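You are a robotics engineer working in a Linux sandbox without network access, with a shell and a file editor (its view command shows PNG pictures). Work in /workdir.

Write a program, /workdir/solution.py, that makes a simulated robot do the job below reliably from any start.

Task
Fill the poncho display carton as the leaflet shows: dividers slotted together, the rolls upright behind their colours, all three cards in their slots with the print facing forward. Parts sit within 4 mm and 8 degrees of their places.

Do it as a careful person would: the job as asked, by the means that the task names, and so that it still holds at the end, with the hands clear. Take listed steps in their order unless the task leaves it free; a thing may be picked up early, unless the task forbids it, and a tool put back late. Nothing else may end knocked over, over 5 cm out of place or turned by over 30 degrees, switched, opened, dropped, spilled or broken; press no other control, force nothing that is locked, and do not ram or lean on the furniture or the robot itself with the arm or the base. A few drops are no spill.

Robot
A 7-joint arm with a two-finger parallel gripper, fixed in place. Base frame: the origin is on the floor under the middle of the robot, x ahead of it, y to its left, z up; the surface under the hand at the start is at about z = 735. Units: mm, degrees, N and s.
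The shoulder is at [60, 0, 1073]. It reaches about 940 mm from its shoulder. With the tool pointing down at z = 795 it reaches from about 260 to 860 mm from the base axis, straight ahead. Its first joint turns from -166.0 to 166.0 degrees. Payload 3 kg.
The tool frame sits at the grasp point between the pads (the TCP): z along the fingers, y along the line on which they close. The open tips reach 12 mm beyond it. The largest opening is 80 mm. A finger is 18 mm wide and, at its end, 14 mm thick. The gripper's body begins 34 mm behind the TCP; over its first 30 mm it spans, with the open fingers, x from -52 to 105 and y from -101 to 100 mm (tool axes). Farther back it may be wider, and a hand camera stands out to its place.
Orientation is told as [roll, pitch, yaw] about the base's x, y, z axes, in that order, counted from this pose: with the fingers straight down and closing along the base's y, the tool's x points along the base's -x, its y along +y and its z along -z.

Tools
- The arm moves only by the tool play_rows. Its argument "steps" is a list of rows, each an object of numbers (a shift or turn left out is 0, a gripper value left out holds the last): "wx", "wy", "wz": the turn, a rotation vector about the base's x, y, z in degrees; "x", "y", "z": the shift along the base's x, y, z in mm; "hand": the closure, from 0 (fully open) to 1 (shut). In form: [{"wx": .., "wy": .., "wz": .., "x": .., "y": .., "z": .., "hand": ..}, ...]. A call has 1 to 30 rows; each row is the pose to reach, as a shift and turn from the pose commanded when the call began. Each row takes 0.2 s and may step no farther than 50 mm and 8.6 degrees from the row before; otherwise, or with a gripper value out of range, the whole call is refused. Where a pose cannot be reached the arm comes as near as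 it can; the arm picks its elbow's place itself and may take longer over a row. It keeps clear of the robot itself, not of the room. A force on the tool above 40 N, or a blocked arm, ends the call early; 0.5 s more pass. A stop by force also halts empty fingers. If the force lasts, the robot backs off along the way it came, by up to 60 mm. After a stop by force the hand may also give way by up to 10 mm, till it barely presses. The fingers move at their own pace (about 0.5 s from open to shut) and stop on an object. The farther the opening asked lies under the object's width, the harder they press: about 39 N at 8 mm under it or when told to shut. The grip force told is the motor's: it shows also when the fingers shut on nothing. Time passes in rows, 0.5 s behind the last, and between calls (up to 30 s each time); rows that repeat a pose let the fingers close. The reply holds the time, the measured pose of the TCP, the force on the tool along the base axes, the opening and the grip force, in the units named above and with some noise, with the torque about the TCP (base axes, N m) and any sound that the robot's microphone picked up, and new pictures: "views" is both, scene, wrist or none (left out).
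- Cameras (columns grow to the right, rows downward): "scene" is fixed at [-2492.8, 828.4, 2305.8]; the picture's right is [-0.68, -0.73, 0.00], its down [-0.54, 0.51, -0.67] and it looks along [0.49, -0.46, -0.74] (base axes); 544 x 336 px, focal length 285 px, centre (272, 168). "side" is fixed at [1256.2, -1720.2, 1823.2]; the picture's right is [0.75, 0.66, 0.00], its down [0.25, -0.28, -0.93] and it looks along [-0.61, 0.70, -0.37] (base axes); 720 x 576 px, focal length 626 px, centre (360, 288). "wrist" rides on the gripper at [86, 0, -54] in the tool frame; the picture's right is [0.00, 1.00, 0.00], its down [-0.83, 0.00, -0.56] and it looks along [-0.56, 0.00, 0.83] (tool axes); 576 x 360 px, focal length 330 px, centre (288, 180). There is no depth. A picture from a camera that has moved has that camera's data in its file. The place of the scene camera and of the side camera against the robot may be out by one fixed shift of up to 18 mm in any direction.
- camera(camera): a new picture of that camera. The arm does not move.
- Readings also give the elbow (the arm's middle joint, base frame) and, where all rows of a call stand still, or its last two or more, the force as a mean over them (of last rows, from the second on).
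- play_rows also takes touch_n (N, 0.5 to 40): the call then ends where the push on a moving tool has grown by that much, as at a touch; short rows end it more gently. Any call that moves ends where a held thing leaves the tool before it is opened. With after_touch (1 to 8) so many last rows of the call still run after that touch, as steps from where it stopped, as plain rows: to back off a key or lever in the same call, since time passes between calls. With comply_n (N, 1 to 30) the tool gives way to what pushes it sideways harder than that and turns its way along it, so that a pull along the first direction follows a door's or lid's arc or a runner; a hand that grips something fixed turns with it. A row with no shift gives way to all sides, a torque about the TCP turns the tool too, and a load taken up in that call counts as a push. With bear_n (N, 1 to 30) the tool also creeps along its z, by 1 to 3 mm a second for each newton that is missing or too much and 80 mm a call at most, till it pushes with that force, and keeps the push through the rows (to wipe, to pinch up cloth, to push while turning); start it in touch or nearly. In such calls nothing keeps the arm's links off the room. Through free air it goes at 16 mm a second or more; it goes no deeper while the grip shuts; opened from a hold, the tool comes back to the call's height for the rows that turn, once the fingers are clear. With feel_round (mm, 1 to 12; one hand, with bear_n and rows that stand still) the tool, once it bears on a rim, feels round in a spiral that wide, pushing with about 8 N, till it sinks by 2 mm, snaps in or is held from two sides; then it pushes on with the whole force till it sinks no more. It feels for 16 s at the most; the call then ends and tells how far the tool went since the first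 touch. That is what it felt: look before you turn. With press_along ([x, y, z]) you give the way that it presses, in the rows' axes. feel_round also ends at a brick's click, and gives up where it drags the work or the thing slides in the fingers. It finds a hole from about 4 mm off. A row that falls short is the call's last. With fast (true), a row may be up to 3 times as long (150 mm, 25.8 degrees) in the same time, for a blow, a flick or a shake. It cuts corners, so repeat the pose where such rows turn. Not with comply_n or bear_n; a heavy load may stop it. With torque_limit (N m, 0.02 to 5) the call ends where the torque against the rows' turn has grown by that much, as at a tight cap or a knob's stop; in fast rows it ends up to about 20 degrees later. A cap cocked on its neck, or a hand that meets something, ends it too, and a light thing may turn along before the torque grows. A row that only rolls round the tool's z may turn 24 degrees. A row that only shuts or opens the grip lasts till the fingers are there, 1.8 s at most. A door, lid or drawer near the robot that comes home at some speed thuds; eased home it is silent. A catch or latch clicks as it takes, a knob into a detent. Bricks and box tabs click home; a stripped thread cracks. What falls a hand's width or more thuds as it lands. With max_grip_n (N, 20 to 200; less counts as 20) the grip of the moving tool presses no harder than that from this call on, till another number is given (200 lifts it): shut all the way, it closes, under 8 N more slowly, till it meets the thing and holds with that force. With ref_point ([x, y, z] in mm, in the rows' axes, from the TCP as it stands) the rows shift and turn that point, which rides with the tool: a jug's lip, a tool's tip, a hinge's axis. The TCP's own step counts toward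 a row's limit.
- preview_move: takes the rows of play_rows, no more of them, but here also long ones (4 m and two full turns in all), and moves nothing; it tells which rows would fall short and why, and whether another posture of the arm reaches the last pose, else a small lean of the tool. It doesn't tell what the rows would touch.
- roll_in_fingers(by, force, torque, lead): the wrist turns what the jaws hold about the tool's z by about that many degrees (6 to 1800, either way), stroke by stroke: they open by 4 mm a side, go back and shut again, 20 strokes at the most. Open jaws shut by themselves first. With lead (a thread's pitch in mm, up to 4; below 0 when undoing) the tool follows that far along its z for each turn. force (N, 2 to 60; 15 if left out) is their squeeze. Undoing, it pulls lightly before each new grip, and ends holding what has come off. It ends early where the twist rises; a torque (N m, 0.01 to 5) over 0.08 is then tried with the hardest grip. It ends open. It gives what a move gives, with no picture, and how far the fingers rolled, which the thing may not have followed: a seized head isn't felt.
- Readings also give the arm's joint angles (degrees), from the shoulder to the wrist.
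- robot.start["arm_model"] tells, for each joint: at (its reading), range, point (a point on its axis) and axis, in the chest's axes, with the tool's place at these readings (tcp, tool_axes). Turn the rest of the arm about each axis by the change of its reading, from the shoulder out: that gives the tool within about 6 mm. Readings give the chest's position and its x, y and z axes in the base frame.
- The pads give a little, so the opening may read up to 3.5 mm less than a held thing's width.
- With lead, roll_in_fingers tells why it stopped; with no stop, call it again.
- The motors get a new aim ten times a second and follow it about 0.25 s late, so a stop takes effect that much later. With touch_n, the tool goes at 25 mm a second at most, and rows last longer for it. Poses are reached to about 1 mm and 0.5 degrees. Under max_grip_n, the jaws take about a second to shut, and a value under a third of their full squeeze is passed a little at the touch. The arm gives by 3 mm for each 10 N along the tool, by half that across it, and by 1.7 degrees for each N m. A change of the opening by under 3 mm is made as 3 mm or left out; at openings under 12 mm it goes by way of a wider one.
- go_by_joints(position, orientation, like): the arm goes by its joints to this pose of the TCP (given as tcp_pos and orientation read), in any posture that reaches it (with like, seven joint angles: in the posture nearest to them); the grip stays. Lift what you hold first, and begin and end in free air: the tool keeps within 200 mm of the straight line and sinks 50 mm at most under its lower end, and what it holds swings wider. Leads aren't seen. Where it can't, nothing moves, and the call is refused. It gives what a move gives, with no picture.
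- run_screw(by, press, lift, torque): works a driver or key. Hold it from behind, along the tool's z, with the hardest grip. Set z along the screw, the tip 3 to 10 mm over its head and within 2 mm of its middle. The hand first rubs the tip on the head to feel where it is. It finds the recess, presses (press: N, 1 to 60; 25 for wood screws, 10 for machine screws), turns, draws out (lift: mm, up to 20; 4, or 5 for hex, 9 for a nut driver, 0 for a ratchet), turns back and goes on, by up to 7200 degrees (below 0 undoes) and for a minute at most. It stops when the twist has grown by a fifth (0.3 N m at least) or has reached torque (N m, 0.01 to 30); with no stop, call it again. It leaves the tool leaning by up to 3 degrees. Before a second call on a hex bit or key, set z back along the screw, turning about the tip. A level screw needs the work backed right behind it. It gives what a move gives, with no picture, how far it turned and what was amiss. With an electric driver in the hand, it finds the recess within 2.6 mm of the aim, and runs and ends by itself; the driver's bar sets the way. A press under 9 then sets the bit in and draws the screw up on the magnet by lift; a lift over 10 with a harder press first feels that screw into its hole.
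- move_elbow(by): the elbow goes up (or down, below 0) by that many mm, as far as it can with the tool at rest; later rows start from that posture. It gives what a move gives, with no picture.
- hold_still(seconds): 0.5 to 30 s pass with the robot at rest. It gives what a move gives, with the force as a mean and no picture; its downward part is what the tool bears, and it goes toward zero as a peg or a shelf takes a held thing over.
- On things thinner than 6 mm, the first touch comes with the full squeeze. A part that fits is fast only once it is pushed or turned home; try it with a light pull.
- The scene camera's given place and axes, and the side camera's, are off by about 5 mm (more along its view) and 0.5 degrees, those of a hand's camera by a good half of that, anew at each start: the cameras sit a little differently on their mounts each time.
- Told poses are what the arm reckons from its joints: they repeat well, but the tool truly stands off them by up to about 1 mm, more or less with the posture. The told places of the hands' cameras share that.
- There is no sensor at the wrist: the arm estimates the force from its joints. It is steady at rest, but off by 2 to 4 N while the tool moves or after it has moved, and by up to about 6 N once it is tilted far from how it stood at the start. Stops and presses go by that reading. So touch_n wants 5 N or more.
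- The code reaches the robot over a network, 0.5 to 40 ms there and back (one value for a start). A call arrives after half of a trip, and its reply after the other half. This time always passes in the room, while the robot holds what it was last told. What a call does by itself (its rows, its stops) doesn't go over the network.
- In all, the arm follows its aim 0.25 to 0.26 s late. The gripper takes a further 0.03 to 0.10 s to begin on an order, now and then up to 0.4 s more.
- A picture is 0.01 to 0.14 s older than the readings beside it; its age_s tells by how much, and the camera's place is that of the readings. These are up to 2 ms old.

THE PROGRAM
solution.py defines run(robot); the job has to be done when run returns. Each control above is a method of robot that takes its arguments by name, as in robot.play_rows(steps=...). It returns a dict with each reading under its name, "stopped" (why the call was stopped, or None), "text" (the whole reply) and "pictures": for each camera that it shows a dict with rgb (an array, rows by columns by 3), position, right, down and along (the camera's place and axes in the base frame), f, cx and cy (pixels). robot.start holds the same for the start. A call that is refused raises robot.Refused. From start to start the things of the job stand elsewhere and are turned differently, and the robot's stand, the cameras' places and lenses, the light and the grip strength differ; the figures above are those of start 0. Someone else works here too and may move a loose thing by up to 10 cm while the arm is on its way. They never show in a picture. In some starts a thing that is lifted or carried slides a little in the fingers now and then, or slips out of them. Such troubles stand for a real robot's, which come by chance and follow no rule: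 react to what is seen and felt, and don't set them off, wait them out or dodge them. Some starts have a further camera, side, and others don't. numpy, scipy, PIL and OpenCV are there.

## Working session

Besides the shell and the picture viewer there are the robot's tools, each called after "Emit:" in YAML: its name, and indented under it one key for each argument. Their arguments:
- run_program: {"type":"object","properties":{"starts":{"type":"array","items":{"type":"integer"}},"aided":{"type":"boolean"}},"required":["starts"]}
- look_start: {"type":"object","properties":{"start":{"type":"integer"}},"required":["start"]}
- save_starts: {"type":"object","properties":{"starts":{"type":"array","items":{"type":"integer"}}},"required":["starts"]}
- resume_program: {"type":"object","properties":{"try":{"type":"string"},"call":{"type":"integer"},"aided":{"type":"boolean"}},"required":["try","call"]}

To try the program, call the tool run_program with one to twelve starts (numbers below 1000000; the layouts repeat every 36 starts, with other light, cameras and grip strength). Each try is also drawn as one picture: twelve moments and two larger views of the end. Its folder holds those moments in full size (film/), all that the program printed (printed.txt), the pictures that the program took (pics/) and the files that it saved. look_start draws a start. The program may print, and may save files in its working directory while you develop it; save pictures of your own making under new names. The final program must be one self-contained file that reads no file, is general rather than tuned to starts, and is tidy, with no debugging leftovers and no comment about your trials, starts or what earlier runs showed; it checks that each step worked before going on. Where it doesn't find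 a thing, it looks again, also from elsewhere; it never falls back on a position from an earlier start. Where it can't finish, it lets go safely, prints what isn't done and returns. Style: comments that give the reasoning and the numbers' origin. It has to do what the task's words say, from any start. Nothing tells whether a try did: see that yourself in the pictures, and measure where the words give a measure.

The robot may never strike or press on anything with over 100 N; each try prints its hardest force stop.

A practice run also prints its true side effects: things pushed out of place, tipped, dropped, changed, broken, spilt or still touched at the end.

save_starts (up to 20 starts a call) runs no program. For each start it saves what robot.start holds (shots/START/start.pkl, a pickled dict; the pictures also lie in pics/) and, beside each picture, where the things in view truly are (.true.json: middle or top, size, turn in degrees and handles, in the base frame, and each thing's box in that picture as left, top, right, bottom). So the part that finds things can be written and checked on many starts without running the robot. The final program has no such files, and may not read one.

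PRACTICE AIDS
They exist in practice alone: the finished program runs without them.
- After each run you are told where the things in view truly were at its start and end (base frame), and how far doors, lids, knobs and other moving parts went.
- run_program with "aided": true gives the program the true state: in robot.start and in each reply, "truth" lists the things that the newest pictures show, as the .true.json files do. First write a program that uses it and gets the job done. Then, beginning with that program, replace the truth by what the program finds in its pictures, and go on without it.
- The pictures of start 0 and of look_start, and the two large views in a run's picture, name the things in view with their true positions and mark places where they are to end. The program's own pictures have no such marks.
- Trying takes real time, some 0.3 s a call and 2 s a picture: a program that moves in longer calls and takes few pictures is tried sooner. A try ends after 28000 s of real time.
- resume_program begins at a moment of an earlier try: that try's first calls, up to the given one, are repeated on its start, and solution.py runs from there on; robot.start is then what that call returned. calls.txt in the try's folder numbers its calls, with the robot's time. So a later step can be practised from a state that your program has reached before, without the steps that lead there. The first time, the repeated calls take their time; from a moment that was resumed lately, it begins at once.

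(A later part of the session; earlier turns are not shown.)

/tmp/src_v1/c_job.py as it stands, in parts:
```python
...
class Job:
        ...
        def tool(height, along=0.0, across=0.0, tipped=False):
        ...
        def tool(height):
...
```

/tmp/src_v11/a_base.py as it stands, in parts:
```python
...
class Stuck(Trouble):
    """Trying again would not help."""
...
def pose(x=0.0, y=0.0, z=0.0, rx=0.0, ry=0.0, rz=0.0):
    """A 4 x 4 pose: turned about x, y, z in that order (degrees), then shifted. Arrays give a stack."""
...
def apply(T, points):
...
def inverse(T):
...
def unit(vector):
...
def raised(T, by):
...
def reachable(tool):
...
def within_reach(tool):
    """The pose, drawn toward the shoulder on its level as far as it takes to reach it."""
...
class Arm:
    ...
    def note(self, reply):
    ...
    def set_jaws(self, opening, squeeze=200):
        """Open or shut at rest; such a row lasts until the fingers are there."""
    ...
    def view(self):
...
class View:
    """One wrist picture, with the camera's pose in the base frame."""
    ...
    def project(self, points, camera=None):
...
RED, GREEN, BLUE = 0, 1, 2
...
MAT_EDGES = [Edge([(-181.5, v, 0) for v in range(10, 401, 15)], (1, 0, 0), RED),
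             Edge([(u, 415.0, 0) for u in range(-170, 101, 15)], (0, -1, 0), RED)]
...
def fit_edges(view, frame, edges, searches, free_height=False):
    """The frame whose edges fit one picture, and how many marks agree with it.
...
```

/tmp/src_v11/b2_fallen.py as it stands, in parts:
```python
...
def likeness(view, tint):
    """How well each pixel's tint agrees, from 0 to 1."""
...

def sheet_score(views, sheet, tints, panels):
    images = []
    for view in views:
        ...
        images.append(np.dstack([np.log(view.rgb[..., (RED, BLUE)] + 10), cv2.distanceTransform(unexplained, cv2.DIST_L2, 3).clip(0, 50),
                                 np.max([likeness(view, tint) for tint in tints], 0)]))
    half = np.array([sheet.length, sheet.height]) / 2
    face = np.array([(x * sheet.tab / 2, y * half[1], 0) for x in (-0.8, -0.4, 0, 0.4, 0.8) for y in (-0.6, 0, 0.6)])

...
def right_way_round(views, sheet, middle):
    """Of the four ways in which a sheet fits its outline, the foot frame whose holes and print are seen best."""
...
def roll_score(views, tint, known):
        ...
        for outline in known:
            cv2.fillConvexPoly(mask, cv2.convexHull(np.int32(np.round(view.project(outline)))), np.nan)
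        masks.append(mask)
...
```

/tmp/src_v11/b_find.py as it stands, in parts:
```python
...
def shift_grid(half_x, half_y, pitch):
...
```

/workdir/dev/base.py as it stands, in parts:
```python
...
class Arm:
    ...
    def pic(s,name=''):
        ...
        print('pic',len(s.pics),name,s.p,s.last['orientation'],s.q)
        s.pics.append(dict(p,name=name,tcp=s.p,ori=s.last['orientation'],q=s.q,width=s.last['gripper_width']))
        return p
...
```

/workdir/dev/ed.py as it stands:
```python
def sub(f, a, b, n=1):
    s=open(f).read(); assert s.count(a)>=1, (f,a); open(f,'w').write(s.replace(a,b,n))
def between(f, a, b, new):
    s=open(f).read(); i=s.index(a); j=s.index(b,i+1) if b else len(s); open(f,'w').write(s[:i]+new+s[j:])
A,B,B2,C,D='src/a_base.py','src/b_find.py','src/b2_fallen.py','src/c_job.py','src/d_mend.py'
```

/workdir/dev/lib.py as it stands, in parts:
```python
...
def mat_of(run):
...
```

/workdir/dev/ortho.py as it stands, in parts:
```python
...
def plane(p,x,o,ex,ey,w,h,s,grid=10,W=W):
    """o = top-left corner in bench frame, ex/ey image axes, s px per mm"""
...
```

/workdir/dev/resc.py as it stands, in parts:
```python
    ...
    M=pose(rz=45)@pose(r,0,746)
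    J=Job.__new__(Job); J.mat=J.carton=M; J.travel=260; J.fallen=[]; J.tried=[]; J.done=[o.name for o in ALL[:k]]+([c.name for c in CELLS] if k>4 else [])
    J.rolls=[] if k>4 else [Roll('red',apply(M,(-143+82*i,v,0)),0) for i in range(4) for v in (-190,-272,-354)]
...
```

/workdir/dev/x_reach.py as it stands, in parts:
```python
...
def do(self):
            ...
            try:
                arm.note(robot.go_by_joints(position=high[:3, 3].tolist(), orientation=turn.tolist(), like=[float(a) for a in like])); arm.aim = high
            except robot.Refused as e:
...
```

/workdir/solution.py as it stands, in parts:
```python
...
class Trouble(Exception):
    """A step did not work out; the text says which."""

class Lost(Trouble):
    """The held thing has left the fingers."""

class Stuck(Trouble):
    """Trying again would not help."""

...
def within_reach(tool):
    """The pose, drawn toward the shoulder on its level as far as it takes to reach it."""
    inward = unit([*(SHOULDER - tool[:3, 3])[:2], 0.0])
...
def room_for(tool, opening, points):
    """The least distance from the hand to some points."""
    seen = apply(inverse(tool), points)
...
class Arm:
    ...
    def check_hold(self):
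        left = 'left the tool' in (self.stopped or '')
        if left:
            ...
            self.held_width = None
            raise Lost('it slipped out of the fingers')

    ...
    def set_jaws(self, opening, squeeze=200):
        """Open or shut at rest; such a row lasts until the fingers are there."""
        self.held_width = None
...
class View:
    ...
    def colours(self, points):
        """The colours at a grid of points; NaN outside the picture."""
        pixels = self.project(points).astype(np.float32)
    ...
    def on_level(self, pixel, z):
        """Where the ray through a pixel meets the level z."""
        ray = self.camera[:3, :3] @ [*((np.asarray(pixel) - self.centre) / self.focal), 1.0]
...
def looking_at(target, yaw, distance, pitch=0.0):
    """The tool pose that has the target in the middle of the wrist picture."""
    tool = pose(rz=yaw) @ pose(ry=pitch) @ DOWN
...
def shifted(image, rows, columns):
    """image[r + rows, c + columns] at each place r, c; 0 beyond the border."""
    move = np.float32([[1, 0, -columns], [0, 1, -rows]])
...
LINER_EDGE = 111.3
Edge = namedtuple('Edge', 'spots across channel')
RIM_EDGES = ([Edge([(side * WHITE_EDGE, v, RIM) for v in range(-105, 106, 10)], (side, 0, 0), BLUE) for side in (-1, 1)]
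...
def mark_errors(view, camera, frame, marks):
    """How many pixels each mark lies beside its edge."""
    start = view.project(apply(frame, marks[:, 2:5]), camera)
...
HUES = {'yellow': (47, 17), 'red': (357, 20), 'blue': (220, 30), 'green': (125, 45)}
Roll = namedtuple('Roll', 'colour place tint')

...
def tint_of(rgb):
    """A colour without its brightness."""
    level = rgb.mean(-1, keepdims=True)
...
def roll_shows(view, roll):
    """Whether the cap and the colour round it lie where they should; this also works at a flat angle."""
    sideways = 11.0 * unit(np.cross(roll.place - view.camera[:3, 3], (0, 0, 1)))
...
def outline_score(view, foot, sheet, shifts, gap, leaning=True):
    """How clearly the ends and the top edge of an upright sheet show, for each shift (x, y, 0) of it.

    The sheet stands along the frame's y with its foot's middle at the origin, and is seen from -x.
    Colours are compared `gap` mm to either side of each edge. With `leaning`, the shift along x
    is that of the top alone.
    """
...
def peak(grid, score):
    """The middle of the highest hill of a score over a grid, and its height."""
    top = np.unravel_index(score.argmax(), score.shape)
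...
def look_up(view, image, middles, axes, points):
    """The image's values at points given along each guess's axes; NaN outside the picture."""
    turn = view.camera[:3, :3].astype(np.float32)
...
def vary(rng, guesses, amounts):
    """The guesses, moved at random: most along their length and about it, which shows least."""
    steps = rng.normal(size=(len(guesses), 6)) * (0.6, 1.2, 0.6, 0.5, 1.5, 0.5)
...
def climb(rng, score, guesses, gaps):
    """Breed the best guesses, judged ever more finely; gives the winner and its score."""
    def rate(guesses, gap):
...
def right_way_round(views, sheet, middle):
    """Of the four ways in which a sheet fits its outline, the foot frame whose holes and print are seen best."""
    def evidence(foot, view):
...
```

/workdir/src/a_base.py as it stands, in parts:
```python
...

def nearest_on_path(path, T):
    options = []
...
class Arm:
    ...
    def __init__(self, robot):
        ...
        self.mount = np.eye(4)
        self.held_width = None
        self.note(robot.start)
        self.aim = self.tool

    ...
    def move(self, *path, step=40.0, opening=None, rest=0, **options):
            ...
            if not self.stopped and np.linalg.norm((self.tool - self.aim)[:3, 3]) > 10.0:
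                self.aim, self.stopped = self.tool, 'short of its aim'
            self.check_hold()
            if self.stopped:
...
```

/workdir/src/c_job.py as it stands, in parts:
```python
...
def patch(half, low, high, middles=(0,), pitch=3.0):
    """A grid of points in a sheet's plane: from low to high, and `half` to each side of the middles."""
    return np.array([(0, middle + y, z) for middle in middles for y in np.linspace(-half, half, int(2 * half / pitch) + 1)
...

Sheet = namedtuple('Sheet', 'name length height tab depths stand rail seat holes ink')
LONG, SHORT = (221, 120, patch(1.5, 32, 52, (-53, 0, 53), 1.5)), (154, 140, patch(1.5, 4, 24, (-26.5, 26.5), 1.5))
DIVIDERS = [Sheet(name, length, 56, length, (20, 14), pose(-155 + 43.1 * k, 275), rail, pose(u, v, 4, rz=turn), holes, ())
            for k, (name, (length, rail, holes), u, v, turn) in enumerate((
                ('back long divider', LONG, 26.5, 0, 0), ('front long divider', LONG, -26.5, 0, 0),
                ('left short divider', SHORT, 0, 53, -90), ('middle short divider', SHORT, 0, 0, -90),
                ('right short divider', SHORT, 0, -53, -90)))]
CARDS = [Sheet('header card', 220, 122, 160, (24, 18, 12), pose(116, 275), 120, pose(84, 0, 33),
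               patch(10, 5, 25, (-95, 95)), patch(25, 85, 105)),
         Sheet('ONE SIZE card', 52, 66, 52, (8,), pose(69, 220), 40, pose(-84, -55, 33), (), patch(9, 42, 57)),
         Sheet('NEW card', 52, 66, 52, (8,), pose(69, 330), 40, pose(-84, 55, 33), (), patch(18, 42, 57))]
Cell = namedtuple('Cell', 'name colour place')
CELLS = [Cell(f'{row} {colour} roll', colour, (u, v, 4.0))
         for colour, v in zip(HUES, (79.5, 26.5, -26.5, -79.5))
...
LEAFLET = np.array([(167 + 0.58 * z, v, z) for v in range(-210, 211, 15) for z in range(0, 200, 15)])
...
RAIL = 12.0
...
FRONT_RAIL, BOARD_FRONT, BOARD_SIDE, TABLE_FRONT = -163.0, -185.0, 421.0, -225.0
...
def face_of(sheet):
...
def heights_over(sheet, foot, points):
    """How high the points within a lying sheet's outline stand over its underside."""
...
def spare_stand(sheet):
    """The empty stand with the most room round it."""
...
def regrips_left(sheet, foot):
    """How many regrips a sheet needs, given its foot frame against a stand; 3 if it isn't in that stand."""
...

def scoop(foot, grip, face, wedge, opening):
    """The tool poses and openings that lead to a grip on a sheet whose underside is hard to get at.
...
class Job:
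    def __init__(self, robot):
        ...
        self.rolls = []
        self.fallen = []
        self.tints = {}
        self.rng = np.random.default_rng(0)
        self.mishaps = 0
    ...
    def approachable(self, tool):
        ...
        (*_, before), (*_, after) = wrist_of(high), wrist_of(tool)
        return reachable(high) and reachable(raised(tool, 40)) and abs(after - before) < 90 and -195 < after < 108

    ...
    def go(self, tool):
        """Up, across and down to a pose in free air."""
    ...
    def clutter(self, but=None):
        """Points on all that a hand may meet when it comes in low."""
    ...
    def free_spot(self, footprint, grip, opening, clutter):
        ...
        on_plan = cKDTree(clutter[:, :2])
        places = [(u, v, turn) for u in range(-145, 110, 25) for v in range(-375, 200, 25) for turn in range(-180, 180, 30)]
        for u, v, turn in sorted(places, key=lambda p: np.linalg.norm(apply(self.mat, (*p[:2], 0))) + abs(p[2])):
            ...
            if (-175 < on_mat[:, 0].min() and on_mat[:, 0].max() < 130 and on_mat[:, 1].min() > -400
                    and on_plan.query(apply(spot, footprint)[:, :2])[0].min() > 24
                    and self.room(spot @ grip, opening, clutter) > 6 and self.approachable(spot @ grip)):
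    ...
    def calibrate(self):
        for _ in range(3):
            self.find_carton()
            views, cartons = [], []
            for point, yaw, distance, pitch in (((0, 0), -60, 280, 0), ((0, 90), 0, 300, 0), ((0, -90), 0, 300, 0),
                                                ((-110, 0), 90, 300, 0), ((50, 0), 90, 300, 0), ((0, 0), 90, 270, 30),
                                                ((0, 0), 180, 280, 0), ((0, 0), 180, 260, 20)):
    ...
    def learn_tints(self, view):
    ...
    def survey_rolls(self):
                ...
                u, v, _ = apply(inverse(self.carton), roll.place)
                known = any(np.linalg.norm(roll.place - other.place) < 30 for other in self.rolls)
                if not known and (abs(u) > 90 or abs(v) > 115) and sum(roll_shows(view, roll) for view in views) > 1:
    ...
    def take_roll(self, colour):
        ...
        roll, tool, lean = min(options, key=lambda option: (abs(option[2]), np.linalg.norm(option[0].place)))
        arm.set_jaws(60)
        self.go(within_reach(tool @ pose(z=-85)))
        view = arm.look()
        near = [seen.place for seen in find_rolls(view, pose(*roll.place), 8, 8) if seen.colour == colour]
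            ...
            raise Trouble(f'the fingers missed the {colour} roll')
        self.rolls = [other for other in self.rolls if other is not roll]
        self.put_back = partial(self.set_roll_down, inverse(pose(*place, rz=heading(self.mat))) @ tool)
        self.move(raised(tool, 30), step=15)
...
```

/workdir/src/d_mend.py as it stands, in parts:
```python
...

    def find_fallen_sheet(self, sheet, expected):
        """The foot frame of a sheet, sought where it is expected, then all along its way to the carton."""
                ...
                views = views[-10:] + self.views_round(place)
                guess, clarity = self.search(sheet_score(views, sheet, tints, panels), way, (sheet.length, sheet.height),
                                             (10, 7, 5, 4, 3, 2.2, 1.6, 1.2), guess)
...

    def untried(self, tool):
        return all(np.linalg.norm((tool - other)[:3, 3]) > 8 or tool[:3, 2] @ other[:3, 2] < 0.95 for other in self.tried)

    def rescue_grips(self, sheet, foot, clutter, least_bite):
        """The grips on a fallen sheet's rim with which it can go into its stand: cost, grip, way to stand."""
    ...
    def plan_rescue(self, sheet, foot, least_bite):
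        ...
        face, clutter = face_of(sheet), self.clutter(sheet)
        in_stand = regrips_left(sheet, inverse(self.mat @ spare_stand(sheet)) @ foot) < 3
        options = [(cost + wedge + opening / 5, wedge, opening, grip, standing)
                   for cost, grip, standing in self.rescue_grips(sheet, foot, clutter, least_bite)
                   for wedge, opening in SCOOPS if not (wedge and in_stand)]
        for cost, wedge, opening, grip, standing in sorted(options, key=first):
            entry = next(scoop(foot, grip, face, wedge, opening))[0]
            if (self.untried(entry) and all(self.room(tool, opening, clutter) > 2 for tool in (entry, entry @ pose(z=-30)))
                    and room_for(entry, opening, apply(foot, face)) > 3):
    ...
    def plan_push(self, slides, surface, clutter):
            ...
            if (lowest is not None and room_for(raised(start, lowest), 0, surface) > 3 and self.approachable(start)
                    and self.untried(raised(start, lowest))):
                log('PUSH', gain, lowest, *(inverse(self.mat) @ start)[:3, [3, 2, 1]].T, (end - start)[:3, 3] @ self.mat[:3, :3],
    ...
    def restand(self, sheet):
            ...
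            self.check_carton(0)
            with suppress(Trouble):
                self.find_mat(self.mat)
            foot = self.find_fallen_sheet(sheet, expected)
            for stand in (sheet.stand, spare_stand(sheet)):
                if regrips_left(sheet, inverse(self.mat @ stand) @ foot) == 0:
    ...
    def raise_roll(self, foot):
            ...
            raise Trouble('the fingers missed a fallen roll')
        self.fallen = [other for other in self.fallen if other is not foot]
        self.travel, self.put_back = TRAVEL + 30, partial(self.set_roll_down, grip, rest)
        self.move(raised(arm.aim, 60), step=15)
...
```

```bash
cd /workdir; cat > /tmp/e.py <<'EOF'
exec(open('dev/ed.py').read())
# free spot
sub(C, "for v in range(-375, 200, 25) for turn", "for v in range(-380, 200, 20) for turn")
sub(C, "[0].min() > 24", "[0].min() > 16")
# barred poses
sub(A, "self.aim, self.stopped = self.tool, 'short of its aim'", "self.aim, self.stopped = self.tool, 'short of its aim'\n                self.unreached.append(batch[-1])")
sub(A, "        self.held_width = None\n        self.note(robot.start)", "        self.held_width = None\n        self.unreached = []\n        self.note(robot.start)")
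sub(A, '''def nearest_on_path(path, T):''', '''def unlike(tool, others, distance):
    """Whether a tool pose differs from all the others in place, or by 18 degrees in direction."""
    return all(np.linalg.norm((tool - other)[:3, 3]) > distance or tool[:3, 2] @ other[:3, 2] < 0.95 for other in others)


def nearest_on_path(path, T):''')
between(D, "    def untried(self, tool):", "    def rescue_grips", "")
sub(D, "self.untried(entry)", "unlike(entry, self.tried, 8)")
sub(D, "self.untried(raised(start, lowest))", "unlike(raised(start, lowest), self.tried, 8)")
sub(C, "return reachable(high) and reachable(raised(tool, 40)) and abs(after - before) < 90 and -195 < after < 108",
 "return (reachable(high) and reachable(raised(tool, 40)) and abs(after - before) < 90 and -195 < after < 108\n                and unlike(tool, self.arm.unreached, 100))")
sub(D, '''        with suppress(Trouble):
            if arm.held_width:
                self.put_back()
''', '''        for _ in range(3):
            with suppress(Trouble):
                if arm.held_width:
                    self.put_back()
''')
# suspect rolls
sub(C, "        self.fallen = []\n", "        self.fallen = []\n        self.false_caps = []\n")
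sub(C, "known = any(np.linalg.norm(roll.place - other.place) < 30 for other in self.rolls)", "known = any(np.linalg.norm(roll.place - other.place) < 30 for other in self.rolls + self.false_caps)")
sub(C, "        arm.set_jaws(60)\n        self.go(within_reach(tool @ pose(z=-85)))", "        arm.set_jaws(60)\n        self.false_caps.append(roll)\n        self.go(within_reach(tool @ pose(z=-85)))")
sub(C, "        self.rolls = [other for other in self.rolls if other is not roll]\n", "        self.false_caps.pop()\n        self.rolls = [other for other in self.rolls if other is not roll]\n")
sub(D, "        self.fallen = [other for other in self.fallen if other is not foot]\n", "        self.fallen, self.false_caps = [other for other in self.fallen if other is not foot], []\n")
# leaflet mask
sub(B2, "def sheet_score(views, sheet, tints, panels):", "def sheet_score(views, sheet, tints, panels, leaflet):")
sub(B2, '''for tint in tints], 0)]))
''', '''for tint in tints], 0)]))
        blank_out(images[-1], view, leaflet)
''')
sub(B2, "def sheet_score(", '''def blank_out(image, view, points):
    cv2.fillConvexPoly(image, cv2.convexHull(np.int32(np.round(view.project(points)))), (np.nan,) * 4)


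def sheet_score(''')
sub(B2, "            cv2.fillConvexPoly(mask, cv2.convexHull(np.int32(np.round(view.project(outline)))), np.nan)", "            blank_out(mask, view, outline)")
sub(D, "sheet_score(views, sheet, tints, panels)", "sheet_score(views, sheet, tints, panels, apply(self.mat, LEAFLET))")
for f in ('dev/rollp.py','dev/resc.py'): sub(f, "J.tried=[];", "J.tried=[]; J.arm=type('A',(),{'unreached':[]});")
EOF
python3 /tmp/e.py; cat dev/bench.py dev/mkcases.py; ls cases | wc -l
```

```text
import sys,time,os; sys.path.insert(0,'dev')
os.environ['OMP_NUM_THREADS']=os.environ['OPENBLAS_NUM_THREADS']='1'
from lib import *
cv2.setNumThreads(1)
exec(''.join(open('src/'+f).read() for f in ('a_base.py','b_find.py','b2_fallen.py','c_job.py','d_mend.py')))
def log(*a): pass
ALL=DIVIDERS+CARDS
def setup(f):
    c=pickle.load(open(f,'rb')); J=Job.__new__(Job); J.mat,J.carton,J.tints=c['mat'],c['carton'],c['tints']; J.rng=np.random.default_rng(0)
    J.done=[s.name for s in ALL[:c['k']]]; sheet=ALL[c['k']]
    views=[View(dict(p,rgb=cv2.imdecode(p['rgb'],1) if p['rgb'].ndim<3 else p['rgb']),p['tool'],p['mount']) for p in c['pics']]
    panels = np.array([apply(foot, np.array([(0, -1, 0), (0, 1, 0), (0, 1, 2), (0, -1, 2)]) * (0, length, height) / 2) for foot, length, height in J.panels(sheet)])
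    tints = [np.median([J.tints[s.name] for s in DIVIDERS],0)*k for k in (1,1.2)] + [J.tints['ONE SIZE card']] * ('card' in sheet.name)
    return c,J,sheet,views,tints,panels
def one(f):
    c,J,sheet,views,tints,panels=setup(f); t=time.time()
    score=sheet_score(views,sheet,tints,panels); way=(sheet.stand[:2,3],(-40,0)); gaps=(10,7,5,4,3,2.2,1.6,1.2); size=sheet.length,sheet.height
    g,s=J.search(score,way,size,gaps); e=np.linalg.norm(g[:3,3]-c['truth']); out=f"{f[6:-4]} k{c['k']} {apply(inverse(J.mat),c['truth']).round()} found {s:.2f} err {e:.0f}"
    if e>6:
        g0=J.mat@scatter(J.rng,np.tile(J.on_plan(pose(*c['truth'])),(20000,1)),*size); g0[:,:3,3]=c['truth']
        g2,s2=climb(J.rng,lambda G,gap:score(G,gap)*(np.linalg.norm(G[:,:3,3]-c['truth'],axis=1)<6),g0,gaps); out+=f' TRUE {s2:.2f} at {apply(inverse(J.mat),g[:3,3]).round()}'
    if e<40 and FALSE:
        g2,s2=J.search(lambda G,gap:score(G,gap)*(np.linalg.norm(G[:,:3,3]-c['truth'],axis=1)>100),way,size,gaps); out+=f' false {s2:.2f} {apply(inverse(J.mat),g2[:3,3]).round()}'
    return out+f' {time.time()-t:.0f}s'
FALSE=int(os.environ.get('FALSE',1))
if __name__=='__main__':
    from multiprocessing import get_context
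    fs=[f for f in sorted(glob.glob('cases/*.pkl')) if len(sys.argv)<2 or any(a in f for a in sys.argv[1:])]
    with get_context('fork').Pool(2) as p:
        for r in p.imap(one,fs): print(r,flush=True)
import sys,re,os; sys.path.insert(0,'dev')
from lib import *
exec(''.join(open('src/'+f).read() for f in ('a_base.py','b_find.py','b2_fallen.py','c_job.py','d_mend.py')))
def log(*a): pass
ALL=DIVIDERS+CARDS
for run in sys.argv[1:]:
    M=mat_of(run)
    if M is None: continue
    P=pickle.load(open(f'runs/{run}/pics.pkl','rb'))
    def dec(p): p=dict(p); p['rgb']=cv2.imdecode(p['rgb'],1) if p['rgb'].ndim<3 else p['rgb']; return p
    fm=[p for p in P if 'find_mat' in p['who']]
    if not fm or 'restand' in fm[0]['who']: continue
    J=Job.__new__(Job); J.mat=M; J.tints={}; q=dec(fm[0]); J.learn_tints(View(q,q['tool'],q['mount']))
    k=None; fresh=False; idx=[]
    for l in open(f'runs/{run}/log.txt'):
        if l.startswith('## sheet'): k=[s.name for s in ALL].index(l.split()[2].replace('_',' '))
        elif l.startswith('## TROUBLE') and 'not in its stand' in l or 'slipped' in l: fresh=True; idx=[]
        elif 'views_round' in l and 'PIC' in l: idx.append(int(l.split()[-1]))
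        elif l.startswith('## FOUND') and fresh and idx:
            fresh=False; sheet=ALL[k]; B=P[idx[-1]]['bench']
            places=[apply(M@s.stand,(0,0,s.height/2)) for s in ALL[k+1:]]+[apply(B@s.seat,(0,0,s.height/2)) for s in ALL[:k]]
            odd=[o for i in idx for o in P[i]['truth'] if sorted(o['size'])[2]==max(sheet.length,sheet.height) and min(np.linalg.norm(o['centre']-p) for p in places)>8]
            if not odd: print(run,k,'no truth'); continue
            c=np.array(odd[0]['centre'])
            pickle.dump(dict(run=run,k=k,mat=M,carton=B,tints=J.tints,pics=[{a:b for a,b in P[i].items() if a!='truth'} for i in idx],truth=c,tilt=odd[0]['tilt']),open(f'cases/{run}_{idx[0]}.pkl','wb'))
            print(run,idx[0],k,apply(inverse(M),c).round(),odd[0]['tilt'])
35
```

```bash
cd /workdir; sed -i 's/sheet_score(views,sheet,tints,panels)/sheet_score(views,sheet,tints,panels,apply(J.mat,LEAFLET))/' dev/bench.py; cat > dev/again.py <<'EOF'
# again.py run k lastpic [u v] : redo the sheet search on the 5 pictures ending at lastpic
import sys,time,os; sys.path.insert(0,'dev')
from lib import *
exec(''.join(open('src/'+f).read() for f in ('a_base.py','b_find.py','b2_fallen.py','c_job.py','d_mend.py')))
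def log(*a): pass
np.set_printoptions(precision=2,suppress=True)
ALL=DIVIDERS+CARDS
def load(run,k,last,n=5):
    M=mat_of(run); P=pickle.load(open(f'runs/{run}/pics.pkl','rb'))
    def V(p): return View(dict(p,rgb=cv2.imdecode(p['rgb'],1) if p['rgb'].ndim<3 else p['rgb']),p['tool'],p['mount'])
    J=Job.__new__(Job); J.mat=M; J.tints={}; J.learn_tints(V([p for p in P if 'find_mat' in p['who']][0])); J.rng=np.random.default_rng(0)
    J.carton=P[last]['bench']; J.done=[s.name for s in ALL[:k]]
    fm=[p for p in P[:last] if 'find_mat' in p['who']][-1]; m,a=fit_edges(V(fm),M,MAT_EDGES,(12.,2.)); J.mat=m if a>=10 else M
    return J,ALL[k],[V(p) for p in P[last-n+1:last+1]],P
if __name__=='__main__':
  for a in sys.argv[1:]:
    run,k,last=a.split(':'); J,sheet,views,P=load('032_start'+run if len(run)==3 else run,int(k),int(last))
    panels = np.array([apply(foot, np.array([(0, -1, 0), (0, 1, 0), (0, 1, 2), (0, -1, 2)]) * (0, length, height) / 2) for foot, length, height in J.panels(sheet)])
    tints = [J.tints[sheet.name] * k for k in (1, 1.2)] + [J.tints['ONE SIZE card']] * ('card' in sheet.name)
    g,s=J.search(sheet_score(views,sheet,tints,panels,apply(J.mat,LEAFLET)),((-112,275),)*2,(sheet.length,sheet.height),(10,7,5,4,3,2.2,1.6,1.2))
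    T=inverse(J.mat)@g
    tr=[(apply(inverse(J.mat),o['centre']).round(1),o['tilt']) for p in P[int(last)-4:int(last)+1] for o in p['truth'] or [] if sorted(o['size'])[2]==66 and np.linalg.norm(apply(inverse(J.mat),o['centre'])[:2]-(-112,275))<60]
    print(a,T[:3,3],T[:3,1],T[:3,0],round(s,2),tr[:1],flush=True)
EOF
python3 dev/again.py 149:6:303 149:6:289 149:6:275 147:6:245 147:6:259 147:6:273 148:6:223 152:6:336 153:6:124 150:6:346 150:6:360 153:7:165 153:7:179
```

```text
Traceback (most recent call last):
  File "/workdir/dev/again.py", line 20, in <module>
    g,s=J.search(sheet_score(views,sheet,tints,panels,apply(J.mat,LEAFLET)),((-112,275),)*2,(sheet.length,sheet.height),(10,7,5,4,3,2.2,1.6,1.2))
                 ~~~~~~~~~~~^^^^^^^^^^^^^^^^^^^^^^^^^^^^^^^^^^^^^^^^^^^^^^^
  File "<string>", line 576, in sheet_score
  File "<string>", line 566, in blank_out
cv2.error: OpenCV(4.12.0) :-1: error: (-5:Bad argument) in function 'fillConvexPoly'
> Overload resolution failed:
>  - Layout of the output array img is incompatible with cv::Mat
>  - Expected Ptr<cv::UMat> for argument 'img'
```

```bash
cd /workdir; cat > /tmp/e.py <<'EOF'
exec(open('dev/ed.py').read())
between(B2, "    images = []\n", "    half = np.array([sheet.length", '''    images = []
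    for view in views:
        unexplained = np.ones(view.rgb.shape[:2], np.uint8)
        cv2.polylines(unexplained, np.int32(np.round(view.project(panels))), True, 0)
        images.append(cv2.merge([np.log(view.rgb[..., RED] + 10), np.log(view.rgb[..., BLUE] + 10),
                                 cv2.distanceTransform(unexplained, cv2.DIST_L2, 3).clip(0, 50),
                                 np.max([likeness(view, tint) for tint in tints], 0)]))
        blank_out(images[-1], view, leaflet)
''')
EOF
python3 /tmp/e.py; python3 dev/again.py 149:6:303 149:6:289 149:6:275 147:6:245 147:6:259 147:6:273 148:6:223 152:6:336 153:6:124 150:6:346 150:6:360 153:7:165 153:7:179
```

```text
149:6:303 [-111.41  274.9    27.7 ] [-0.02  0.02  1.  ] [ 1.   -0.    0.02] 0.49 []
149:6:289 [-109.9   274.3    27.62] [ 0.01 -1.    0.  ] [-1.   -0.01 -0.06] 0.49 []
149:6:275 [-111.72  284.67   43.77] [-0.02  1.    0.04] [-1.   -0.02  0.04] 0.51 []
147:6:245 [-112.51  269.4    38.78] [ 0.  1. -0.] [-1.    0.   -0.04] 0.53 []
147:6:259 [130.72 165.94  29.14] [-0.2   0.94  0.27] [0.81 0.   0.58] 0.64 []
147:6:273 [-112.01  276.49   27.2 ] [-0.05  0.05  1.  ] [-1.    0.   -0.05] 0.5 []
148:6:223 [-111.74  275.21   39.57] [-0.01  1.    0.01] [1.   0.01 0.04] 0.47 []
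152:6:336 [123.83 161.48  40.58] [-0.2   0.95  0.24] [0.81 0.02 0.59] 0.61 []
153:6:124 [-111.73  274.21   26.46] [-0.03  0.09  1.  ] [1.   0.   0.03] 0.49 []
150:6:346 [-111.76  269.71   31.43] [-0.01  1.   -0.  ] [ 1.    0.01 -0.01] 0.49 []
150:6:360 [-112.96  288.68   36.96] [ 0.02 -0.73 -0.68] [-1.    0.   -0.03] 0.43 []
153:7:165 [-40.04  66.37  66.4 ] [0.99 0.11 0.03] [ 0.05 -0.15 -0.99] 0.52 []
153:7:179 [-112.97  275.16   36.63] [ 0.03 -0.01  1.  ] [ 1.    0.   -0.03] 0.6 []
```

```bash
cd /workdir; cat > /tmp/t.py <<'EOF'
import sys; sys.path.insert(0,'dev'); sys.argv=sys.argv[:1]
from again import *
J,sheet,views,P=load('032_start147',6,259)
ims=[]
def box(c,y,x):
    x=unit(x); y=unit(np.array(y)-x*(x@y)); T=pose(*c); T[:3,:3]=np.c_[x,y,np.cross(x,y)]
    return apply(J.mat@T,[(0,-26,-33),(0,26,-33),(0,26,33),(0,-26,33)])
for v in views:
    im=np.ascontiguousarray(v.rgb.astype(np.uint8)[...,::-1])
    cv2.polylines(im,[np.int32(v.project(box((130.7,166,29),(-.2,.94,.27),(.81,0,.58))))],True,(0,0,255))
    cv2.polylines(im,[cv2.convexHull(np.int32(v.project(apply(J.mat,LEAFLET))))],True,(0,255,0))
    ims.append(im)
ims.append(ims[0]*0)
cv2.imwrite('/tmp/m.png',np.vstack([np.hstack(ims[i:i+2]) for i in (0,2,4)]))
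EOF
python3 /tmp/t.py
```

```text
(no output)
```

View /tmp/m.png

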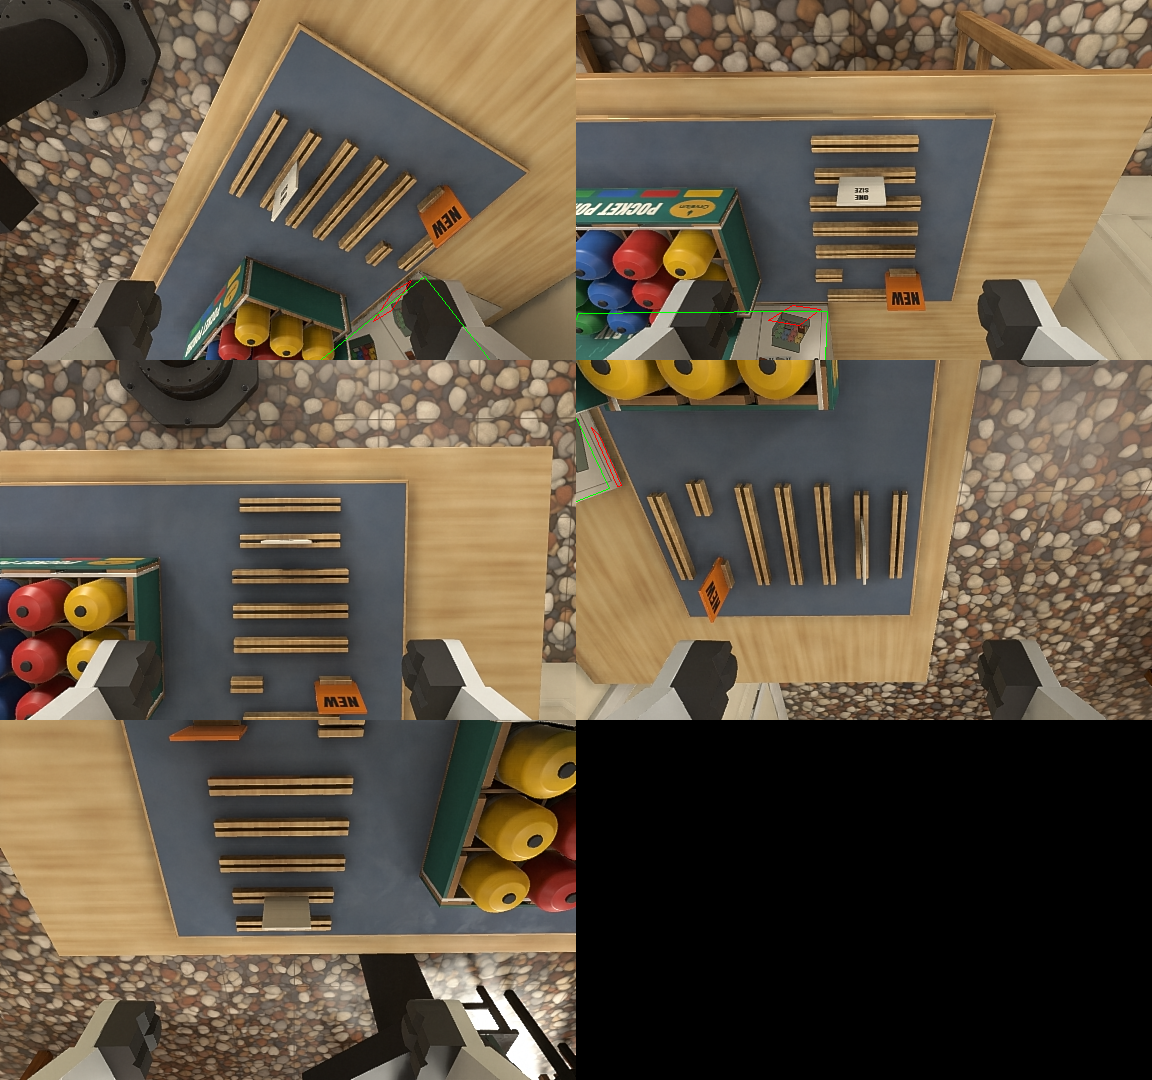

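```bash
cd /workdir; cat > /tmp/e.py <<'EOF'
exec(open('dev/ed.py').read())
between(D, "    def find_fallen_sheet(self, sheet, expected):", "    def rescue_grips", '''    def sheet_judge(self, sheet, views, near=None):
        """The score for guesses at a sheet; with `near`, only for those within 50 mm of that frame."""
        tints = [self.tints[sheet.name] * k for k in (1, 1.2)] + [self.tints['ONE SIZE card']] * ('card' in sheet.name)
        panels = np.array([apply(foot, np.array([(0, -1, 0), (0, 1, 0), (0, 1, 2), (0, -1, 2)]) * (0, length, height) / 2)
                           for foot, length, height in self.panels(sheet)])
        score = sheet_score(views, sheet, tints, panels, apply(self.mat, np.vstack([LEAFLET, LEAFLET + (-25, 15, 0)])))
        if near is None:
            return score
        return lambda guesses, gap: score(guesses, gap) * (np.linalg.norm((guesses - near)[:, :3, 3], axis=1) < 50)

    def sightings(self, sheet, expected):
        """Look for a sheet where it is expected, then all along its way to the carton, then farther off.

        Gives the pictures and the best guess each time that guess is clear enough to be believed.
        """
        search = partial(self.search, size=(sheet.length, sheet.height), gaps=(10, 7, 5, 4, 3, 2.2, 1.6, 1.2))
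        ways = [(sheet.stand[:2, 3], (-40, 0)), ((-100, 275), (60, 275)), ((-40, 0), (-40, 0)), ((-40, 350), (-40, -350))]
        views, guess = [], None
        if expected is not None:
            guess = expected @ pose(z=sheet.height / 2)
            ways.insert(0, (self.on_plan(guess),) * 2)
            views = self.views_round(ways[0][0])
            guess, clarity = search(self.sheet_judge(sheet, views, guess), ways[0], earlier=guess)
            if clarity > (0.4 if 'card' in sheet.name else 0.5):
                yield views, guess
        for way in ways:
            place = np.mean(way, 0)
            for _ in range(2):
                views = views[-10:] + self.views_round(place)
                guess, clarity = search(self.sheet_judge(sheet, views), way, earlier=guess)
                place, looked_at = self.on_plan(guess), place
                if clarity > 0.6 and np.linalg.norm(place - looked_at) < 70:
                    break
            if clarity > (0.52 if 'card' in sheet.name else 0.56):
                yield views, guess

    def find_fallen_sheet(self, sheet, expected):
        """The foot frame of a sheet that is not in its place."""
        for views, guess in self.sightings(sheet, expected):
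            foot, stand = right_way_round(views, sheet, guess), self.mat @ spare_stand(sheet)
            if in_stand(sheet, inverse(stand) @ foot):
                return stand @ upright(inverse(stand) @ foot)
            ground = apply(self.mat, shift_grid(-BOARD_FRONT, BOARD_SIDE, 10).reshape(-1, 3))
            sunk = max(min(heights_over(sheet, foot, points).max(initial=0.0), most)
                       for points, most in ((ground, 5), (self.clutter(sheet), 2)))
            return raised(foot, sunk * (abs(foot[2, 0]) > 0.8))
        raise Stuck(f'the {sheet.name} was not found')

''')
sub(C, '''def scoop(foot, grip, face''', '''def in_stand(sheet, foot):
    """Whether a sheet is between a stand's rails, however it is turned in its plane."""
    x, y, z = apply(foot, face_of(sheet)).T
    return abs(foot[0, 0]) > 0.98 and z.min() < RAIL - 2 and abs(x[z.argmin()]) < 4 and abs(y[z.argmin()]) < 60


def upright(foot):
    """The frame swung and shifted into the plane x = 0."""
    turned = pose(0, *foot[1:3, 3], rx=np.degrees(np.arctan2(-foot[1, 2], foot[2, 2])))
    return turned if foot[0, 0] > 0 else turned @ pose(rz=180)


def scoop(foot, grip, face''')
sub(D, "        in_stand = regrips_left(sheet, inverse(self.mat @ spare_stand(sheet)) @ foot) < 3\n", "        held_fast = in_stand(sheet, inverse(self.mat @ spare_stand(sheet)) @ foot)\n")
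sub(D, "if not (wedge and in_stand)]", "if not (wedge and held_fast)]")
sub('dev/again.py', "sheet_score(views,sheet,tints,panels,apply(J.mat,LEAFLET))", "J.sheet_judge(sheet,views,J.mat@pose(*NEAR) if NEAR else None)")
sub('dev/again.py', "ALL=DIV", "NEAR=eval(os.environ.get('NEAR','None'))\nALL=DIV")
sub('dev/again.py', "round(s,2),tr[:1]", "round(s,2),in_stand(sheet,inverse(spare_stand(sheet))@T@pose(z=-sheet.height/2))")
EOF
python3 /tmp/e.py; python3 dev/again.py 147:6:259 152:6:336 146:6:306 148:6:228 153:7:165 & (NEAR='(-112,275,33)' python3 dev/again.py 149:6:275 150:6:360 153:7:165 152:6:336 147:6:167 149:6:189 146:7:402 151:7:127 146:3:38 147:3:38 > /tmp/o2); wait; cat /tmp/o2
```

```text
147:6:259 [-113.34  270.71   34.76] [-0.   -1.   -0.02] [ 1.  -0.   0.1] 0.5 True
152:6:336 [-110.57  272.07   31.99] [-0.  1. -0.] [-1.   -0.   -0.06] 0.47 True
146:6:306 [ 37.31 280.19   9.43] [-0.93 -0.24  0.28] [ 0.29 -0.    0.96] 0.65 False
148:6:228 [-224.73  228.71   19.55] [-0.47 -0.88 -0.04] [ 0.32 -0.13 -0.94] 0.45 False
153:7:165 [-115.08  275.46   34.18] [0.13 0.04 0.99] [-0.99  0.01  0.13] 0.51 False
149:6:275 [-111.72  284.72   43.5 ] [ 0.02 -1.   -0.03] [ 1.    0.02 -0.04] 0.51 True
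150:6:360 [-113.38  283.33   38.66] [-0.04  0.57  0.82] [1.   0.   0.05] 0.39 True
153:7:165 [-114.89  275.52   33.35] [0.12 0.02 0.99] [ 0.99 -0.   -0.12] 0.52 False
152:6:336 [-112.09  272.56   32.37] [ 0.01  1.   -0.01] [-1.    0.01 -0.01] 0.47 True
147:6:167 [-150.4   280.97   55.58] [0.2  0.79 0.59] [-0.96  0.03  0.29] 0.22 False
149:6:189 [-88.17 277.59  27.77] [-0.01 -1.   -0.  ] [-0.93  0.01 -0.36] 0.14 False
146:7:402 [-99.32 273.23  44.5 ] [ 0.01 -1.    0.02] [ 0.91 -0.   -0.4 ] 0.27 False
151:7:127 [-107.8   277.11   29.2 ] [-0.02  1.   -0.01] [ 0.96  0.01 -0.29] 0.26 False
146:3:38 [-103.49  270.07   54.04] [0.13 0.28 0.95] [-0.99 -0.03  0.14] 0.35 True
147:3:38 [-87.26 256.72  13.22] [ 0.97 -0.22  0.05] [-0.09 -0.16  0.98] 0.35 False
```

```bash
cd /workdir; sed -i "s/clarity > (0.4 if 'card' in sheet.name else 0.5):/clarity > (0.35 if 'card' in sheet.name else 0.46):/" src/d_mend.py; sed -i '/# dev$/d' src/*.py; rm -rf /tmp/src_v12; cp -r src /tmp/src_v12
cat > src/a_base.py <<'EOF'
"""Fill the poncho display carton as its leaflet shows.

The leaflet's order is kept: the two long dividers, the three short ones slotted over them, the rolls by colour
from left to right (yellow, red, blue, green), the header card, the ONE SIZE card and the NEW card.

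The slots leave about half a millimetre of play, and the cameras' told places are several millimetres off. So the
wrist camera is first calibrated on the carton's rim, and the carton is measured anew before each part goes in.
Parts are lowered with a limit on the force, and the depth at which they stop tells whether they are home. A part
that slips out of the fingers is searched for and brought back to where the ordinary steps can take it.

Units are mm, degrees and N. Poses are 4 x 4 matrices in the base frame, unless a comment names another:
  carton  origin on the mat under the carton's middle; u (its x) toward its back, v (its y) to the left
  mat     the same axes, but tied to the mat with its stands; the carton is loose and may move against it
  foot    a part's own frame: origin in the middle of its underside, z up; a sheet's x is its normal
A "sheet" is a divider or a card, and a "grip" is the tool's pose in a part's foot frame. Sizes of the parts and of
the mat are those of the kit, measured in calibrated pictures and by touch; those of the robot are from its
description and from robot.start["arm_model"].
"""
from collections import Counter, namedtuple
from contextlib import suppress
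from functools import partial
from itertools import product
from operator import itemgetter

import cv2
import numpy as np
from scipy.optimize import least_squares
from scipy.spatial import cKDTree
from scipy.spatial.transform import Rotation


class Trouble(Exception):
    """A step did not work out; the text says which."""


class Lost(Trouble):
    """The held thing has left the fingers."""


class Stuck(Trouble):
    """Trying again would not help."""


# ---------------------------------------------------------------- geometry

first = itemgetter(0)


def pose(x=0.0, y=0.0, z=0.0, rx=0.0, ry=0.0, rz=0.0):
    """A pose that is turned about x, y, z in that order, then shifted. Arrays give a stack of poses."""
    values = np.stack(np.broadcast_arrays(x, y, z, rx, ry, rz), -1)
    T = np.zeros((*values.shape[:-1], 4, 4))
    T[..., :3, :3] = Rotation.from_euler('xyz', values[..., 3:], degrees=True).as_matrix()
    T[..., :3, 3], T[..., 3, 3] = values[..., :3], 1.0
    return T


def apply(T, points):
    return np.asarray(points, float) @ T[:3, :3].T + T[:3, 3]


def inverse(T):
    return np.linalg.inv(T)


def unit(vector):
    return np.asarray(vector, float) / np.linalg.norm(vector)


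def wrap(angle, middle=0.0):
    return (angle - middle + 180.0) % 360.0 - 180.0 + middle


def heading(T):
    return np.degrees(np.arctan2(T[1, 0], T[0, 0]))


def raised(T, by):
    return pose(z=by) @ T


def difference(start, goal):
    """The shift and the rotation vector from one pose to another."""
    return goal[:3, 3] - start[:3, 3], Rotation.from_matrix(goal[:3, :3] @ start[:3, :3].T).as_rotvec(degrees=True)


def between(start, goal, part):
    shift, turn = difference(start, goal)
    T = pose(*(start[:3, 3] + part * shift))
    T[:3, :3] = Rotation.from_rotvec(part * turn, degrees=True).as_matrix() @ start[:3, :3]
    return T


def unlike(tool, others, distance):
    """Whether a tool pose differs from all the others by that distance, or by 18 degrees in direction."""
    return all(np.linalg.norm((tool - other)[:3, 3]) > distance or tool[:3, 2] @ other[:3, 2] < 0.95
               for other in others)


def nearest_on_path(path, T):
    options = []
    for start, goal in zip(path, path[1:]):
        way = goal[:3, 3] - start[:3, 3]
        options.append(between(start, goal, np.clip(way @ (T - start)[:3, 3] / (way @ way + 1e-9), 0, 1)))
    return min(options, key=lambda option: np.linalg.norm((option - T)[:3, 3]))


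def shift_grid(half_x, half_y, pitch):
    """A grid of points in the x-y plane, round the origin."""
    x, y = (np.arange(-half, half + pitch / 2, pitch) for half in (half_x, half_y))
    return np.stack([*np.meshgrid(x, y, indexing='ij'), np.zeros((len(x), len(y)))], -1)


# ---------------------------------------------------------------- the arm

DOWN = np.diag([-1.0, 1.0, -1.0, 1.0])          # the tool's pose at orientation [0, 0, 0]
SHOULDER = np.array([60.0, 0.0, 1073.0])
WRIST_IN_TOOL = np.array([0.0, 0.0, -210.4])    # the point of the last axis that is level with the sixth
WRIST_OFFSET, FOREARM, UPPER_ARM = 88.0, 392.8, 326.6
STRETCH_LIMIT = 710.0                           # the two links' length, less a margin for the elbow's stop


def wrist_of(tool):
    """How far the arm has to stretch for a tool pose, and the angles of its last two joints there.

    This takes the fifth joint as straight, so that the arm is a plane triangle. The forearm's axis is set
    off from that triangle's side by 12 degrees.
    """
    x, y, z = (SHOULDER - tool[:3, 3]) @ tool[:3, :3] - WRIST_IN_TOOL
    aside = np.hypot(x, y) - WRIST_OFFSET
    stretch = np.hypot(aside, z)
    at_wrist = np.arccos(np.clip((FOREARM ** 2 - UPPER_ARM ** 2 + stretch ** 2) / (2 * FOREARM * stretch), -1, 1))
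    return stretch, np.degrees(np.arctan2(aside, -z) - at_wrist) - 12.0, wrap(-np.degrees(np.arctan2(y, x)), -45.0)


def reachable(tool):
    """Whether the wrist stays off the robot's own column, and its joints some degrees within their ranges."""
    stretch, sixth, seventh = wrist_of(tool)
    off_base = np.hypot(*apply(tool, WRIST_IN_TOOL)[:2]) > 240.0
    return off_base and 230.0 <= stretch <= STRETCH_LIMIT and -27.0 <= sixth <= 170.0 and -203.0 <= seventh <= 115.0


def within_reach(tool):
    """The pose, drawn toward the shoulder on its level as far as it takes to reach it."""
    inward = unit([*(SHOULDER - tool[:3, 3])[:2], 0.0])
    for distance in range(0, 200, 5):
        nearer = pose(*(distance * inward)) @ tool
        if wrist_of(nearer)[0] <= STRETCH_LIMIT:
            break
    return nearer


def dipped(tool):
    """The pose for a move by the joints. A hand that points ahead has its wrist near a stop, so it is dipped."""
    lean = np.degrees(np.arccos(np.clip(-tool[2, 2], -1, 1)))
    turned = tool.copy()
    if lean > 48:
        turn = (lean - 30) * unit(np.cross(tool[:3, 2], (0, 0, -1)))
        turned[:3, :3] = Rotation.from_rotvec(turn, degrees=True).as_matrix() @ tool[:3, :3]
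    return turned


def hand_boxes(opening):
    """The hand's half on its +y side, as boxes in the tool frame: fingertip, finger, body, camera, wrist."""
    pad = opening / 2
    return np.array([((-9, pad, -8), (9, pad + 15, 12)), ((-11, pad, -34), (11, pad + 24, -8)),
                     ((-52, 0, -120), (33, 101, -34)), ((33, 0, -120), (105, 50, -38)),
                     ((-55, 0, -270), (55, 55, -120))])


def hand_corners(tool, opening):
    half = np.array([corner for box in hand_boxes(opening) for corner in product(*box.T)])
    return apply(tool, np.vstack([half, half * (1, -1, 1)]))


def room_for(tool, opening, points):
    """The least distance from the hand to some points."""
    seen = apply(inverse(tool), points)
    seen[:, 1] = np.abs(seen[:, 1])
    return min(np.linalg.norm(np.maximum(low - seen, seen - high).clip(0), axis=1).min()
               for low, high in hand_boxes(opening))


class Arm:
    """Moves the tool to poses, watches over what it holds and takes the wrist camera's pictures."""

    def __init__(self, robot):
        self.robot = robot
        self.mount = np.eye(4)      # the wrist camera's true pose against its told one
        self.held_width = None
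        self.unreached = []         # poses of which the arm fell short
        self.note(robot.start)
        self.aim = self.tool        # the commanded pose, from which the rows count

    def note(self, reply):
        self.reply = reply
        self.tool = pose(*reply['tcp_pos'], *reply['orientation']) @ DOWN
        self.opening = reply['gripper_width']
        self.stopped = reply.get('stopped')

    def check_hold(self):
        left = 'left the tool' in (self.stopped or '')
        if left:
            self.aim = self.tool
        if self.held_width is not None and (left or self.opening < 0.3 * self.held_width):
            self.held_width = None
            raise Lost('it slipped out of the fingers')

    def move(self, *path, step=40.0, opening=None, rest=0, **options):
        """Go through the poses in straight lines, then rest for some rows. False if the robot stopped on the way."""
        poses, last = [], self.aim
        for goal in path:
            # A row may step 50 mm and 8.6 degrees, and a call may have 30 rows.
            shift, turn = difference(last, goal)
            count = int(max(np.linalg.norm(shift) / step, np.linalg.norm(turn) / 7.0)) + 1
            poses += [between(last, goal, part) for part in np.arange(1, count + 1) / count]
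            last = goal
        poses += [last] * rest
        for index in range(0, len(poses), 30):
            batch, rows = poses[index:index + 30], []
            for T in batch:
                values = np.concatenate(difference(self.aim, T)).tolist()
                rows.append(dict(zip(('x', 'y', 'z', 'wx', 'wy', 'wz'), values)))
                if opening is not None:
                    rows[-1]['hand'] = max(0.0, 1.0 - opening / 80.0)
            self.note(self.robot.play_rows(steps=rows, **options))
            self.aim = nearest_on_path([self.aim] + batch, self.tool) if self.stopped else batch[-1]
            if not self.stopped and np.linalg.norm((self.tool - self.aim)[:3, 3]) > 10.0:
                self.aim, self.stopped = self.tool, 'short of its aim'
                self.unreached.append(batch[-1])
            self.check_hold()
            if self.stopped:
                return False
        return True

    def swing(self, goal):
        """Go by the joints through free air. This sets the elbow upright, which wanders off in long rows."""
        wrist = apply(goal, WRIST_IN_TOOL) - SHOULDER
        like = [np.degrees(np.arctan2(wrist[1], wrist[0])), 20, 0, 110, 0, 55, wrist_of(goal)[2]]
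        turn = Rotation.from_matrix((goal @ DOWN)[:3, :3]).as_euler('xyz', degrees=True)
        try:
            self.note(self.robot.go_by_joints(position=goal[:3, 3].tolist(), orientation=turn.tolist(),
                                              like=[float(angle) for angle in like]))
        except self.robot.Refused:
            log('REFUSED')
            # Go in rows instead, turning the way round that keeps the last joint within its range.
            long_way = abs(like[6] - wrist_of(self.aim)[2]) > 180
            return self.move(between(self.aim, goal, 0.5) @ pose(rz=180 * long_way), goal)
        self.aim = self.tool if self.stopped else goal
        self.check_hold()
        return not self.stopped

    def bear_down(self, shift):
        """Go sideways by a little while pressing down, with twice the error of the force reading."""
        self.note(self.robot.play_rows(steps=[{'x': float(shift[0]), 'y': float(shift[1])}] * 2,
                                       bear_n=8, press_along=[0, 0, -1]))
        self.aim = self.tool
        self.check_hold()

    def set_jaws(self, opening, squeeze=200):
        """Open or shut at rest; such a row lasts until the fingers are there."""
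        self.held_width = None
        if abs(self.opening - opening) > 1.0:
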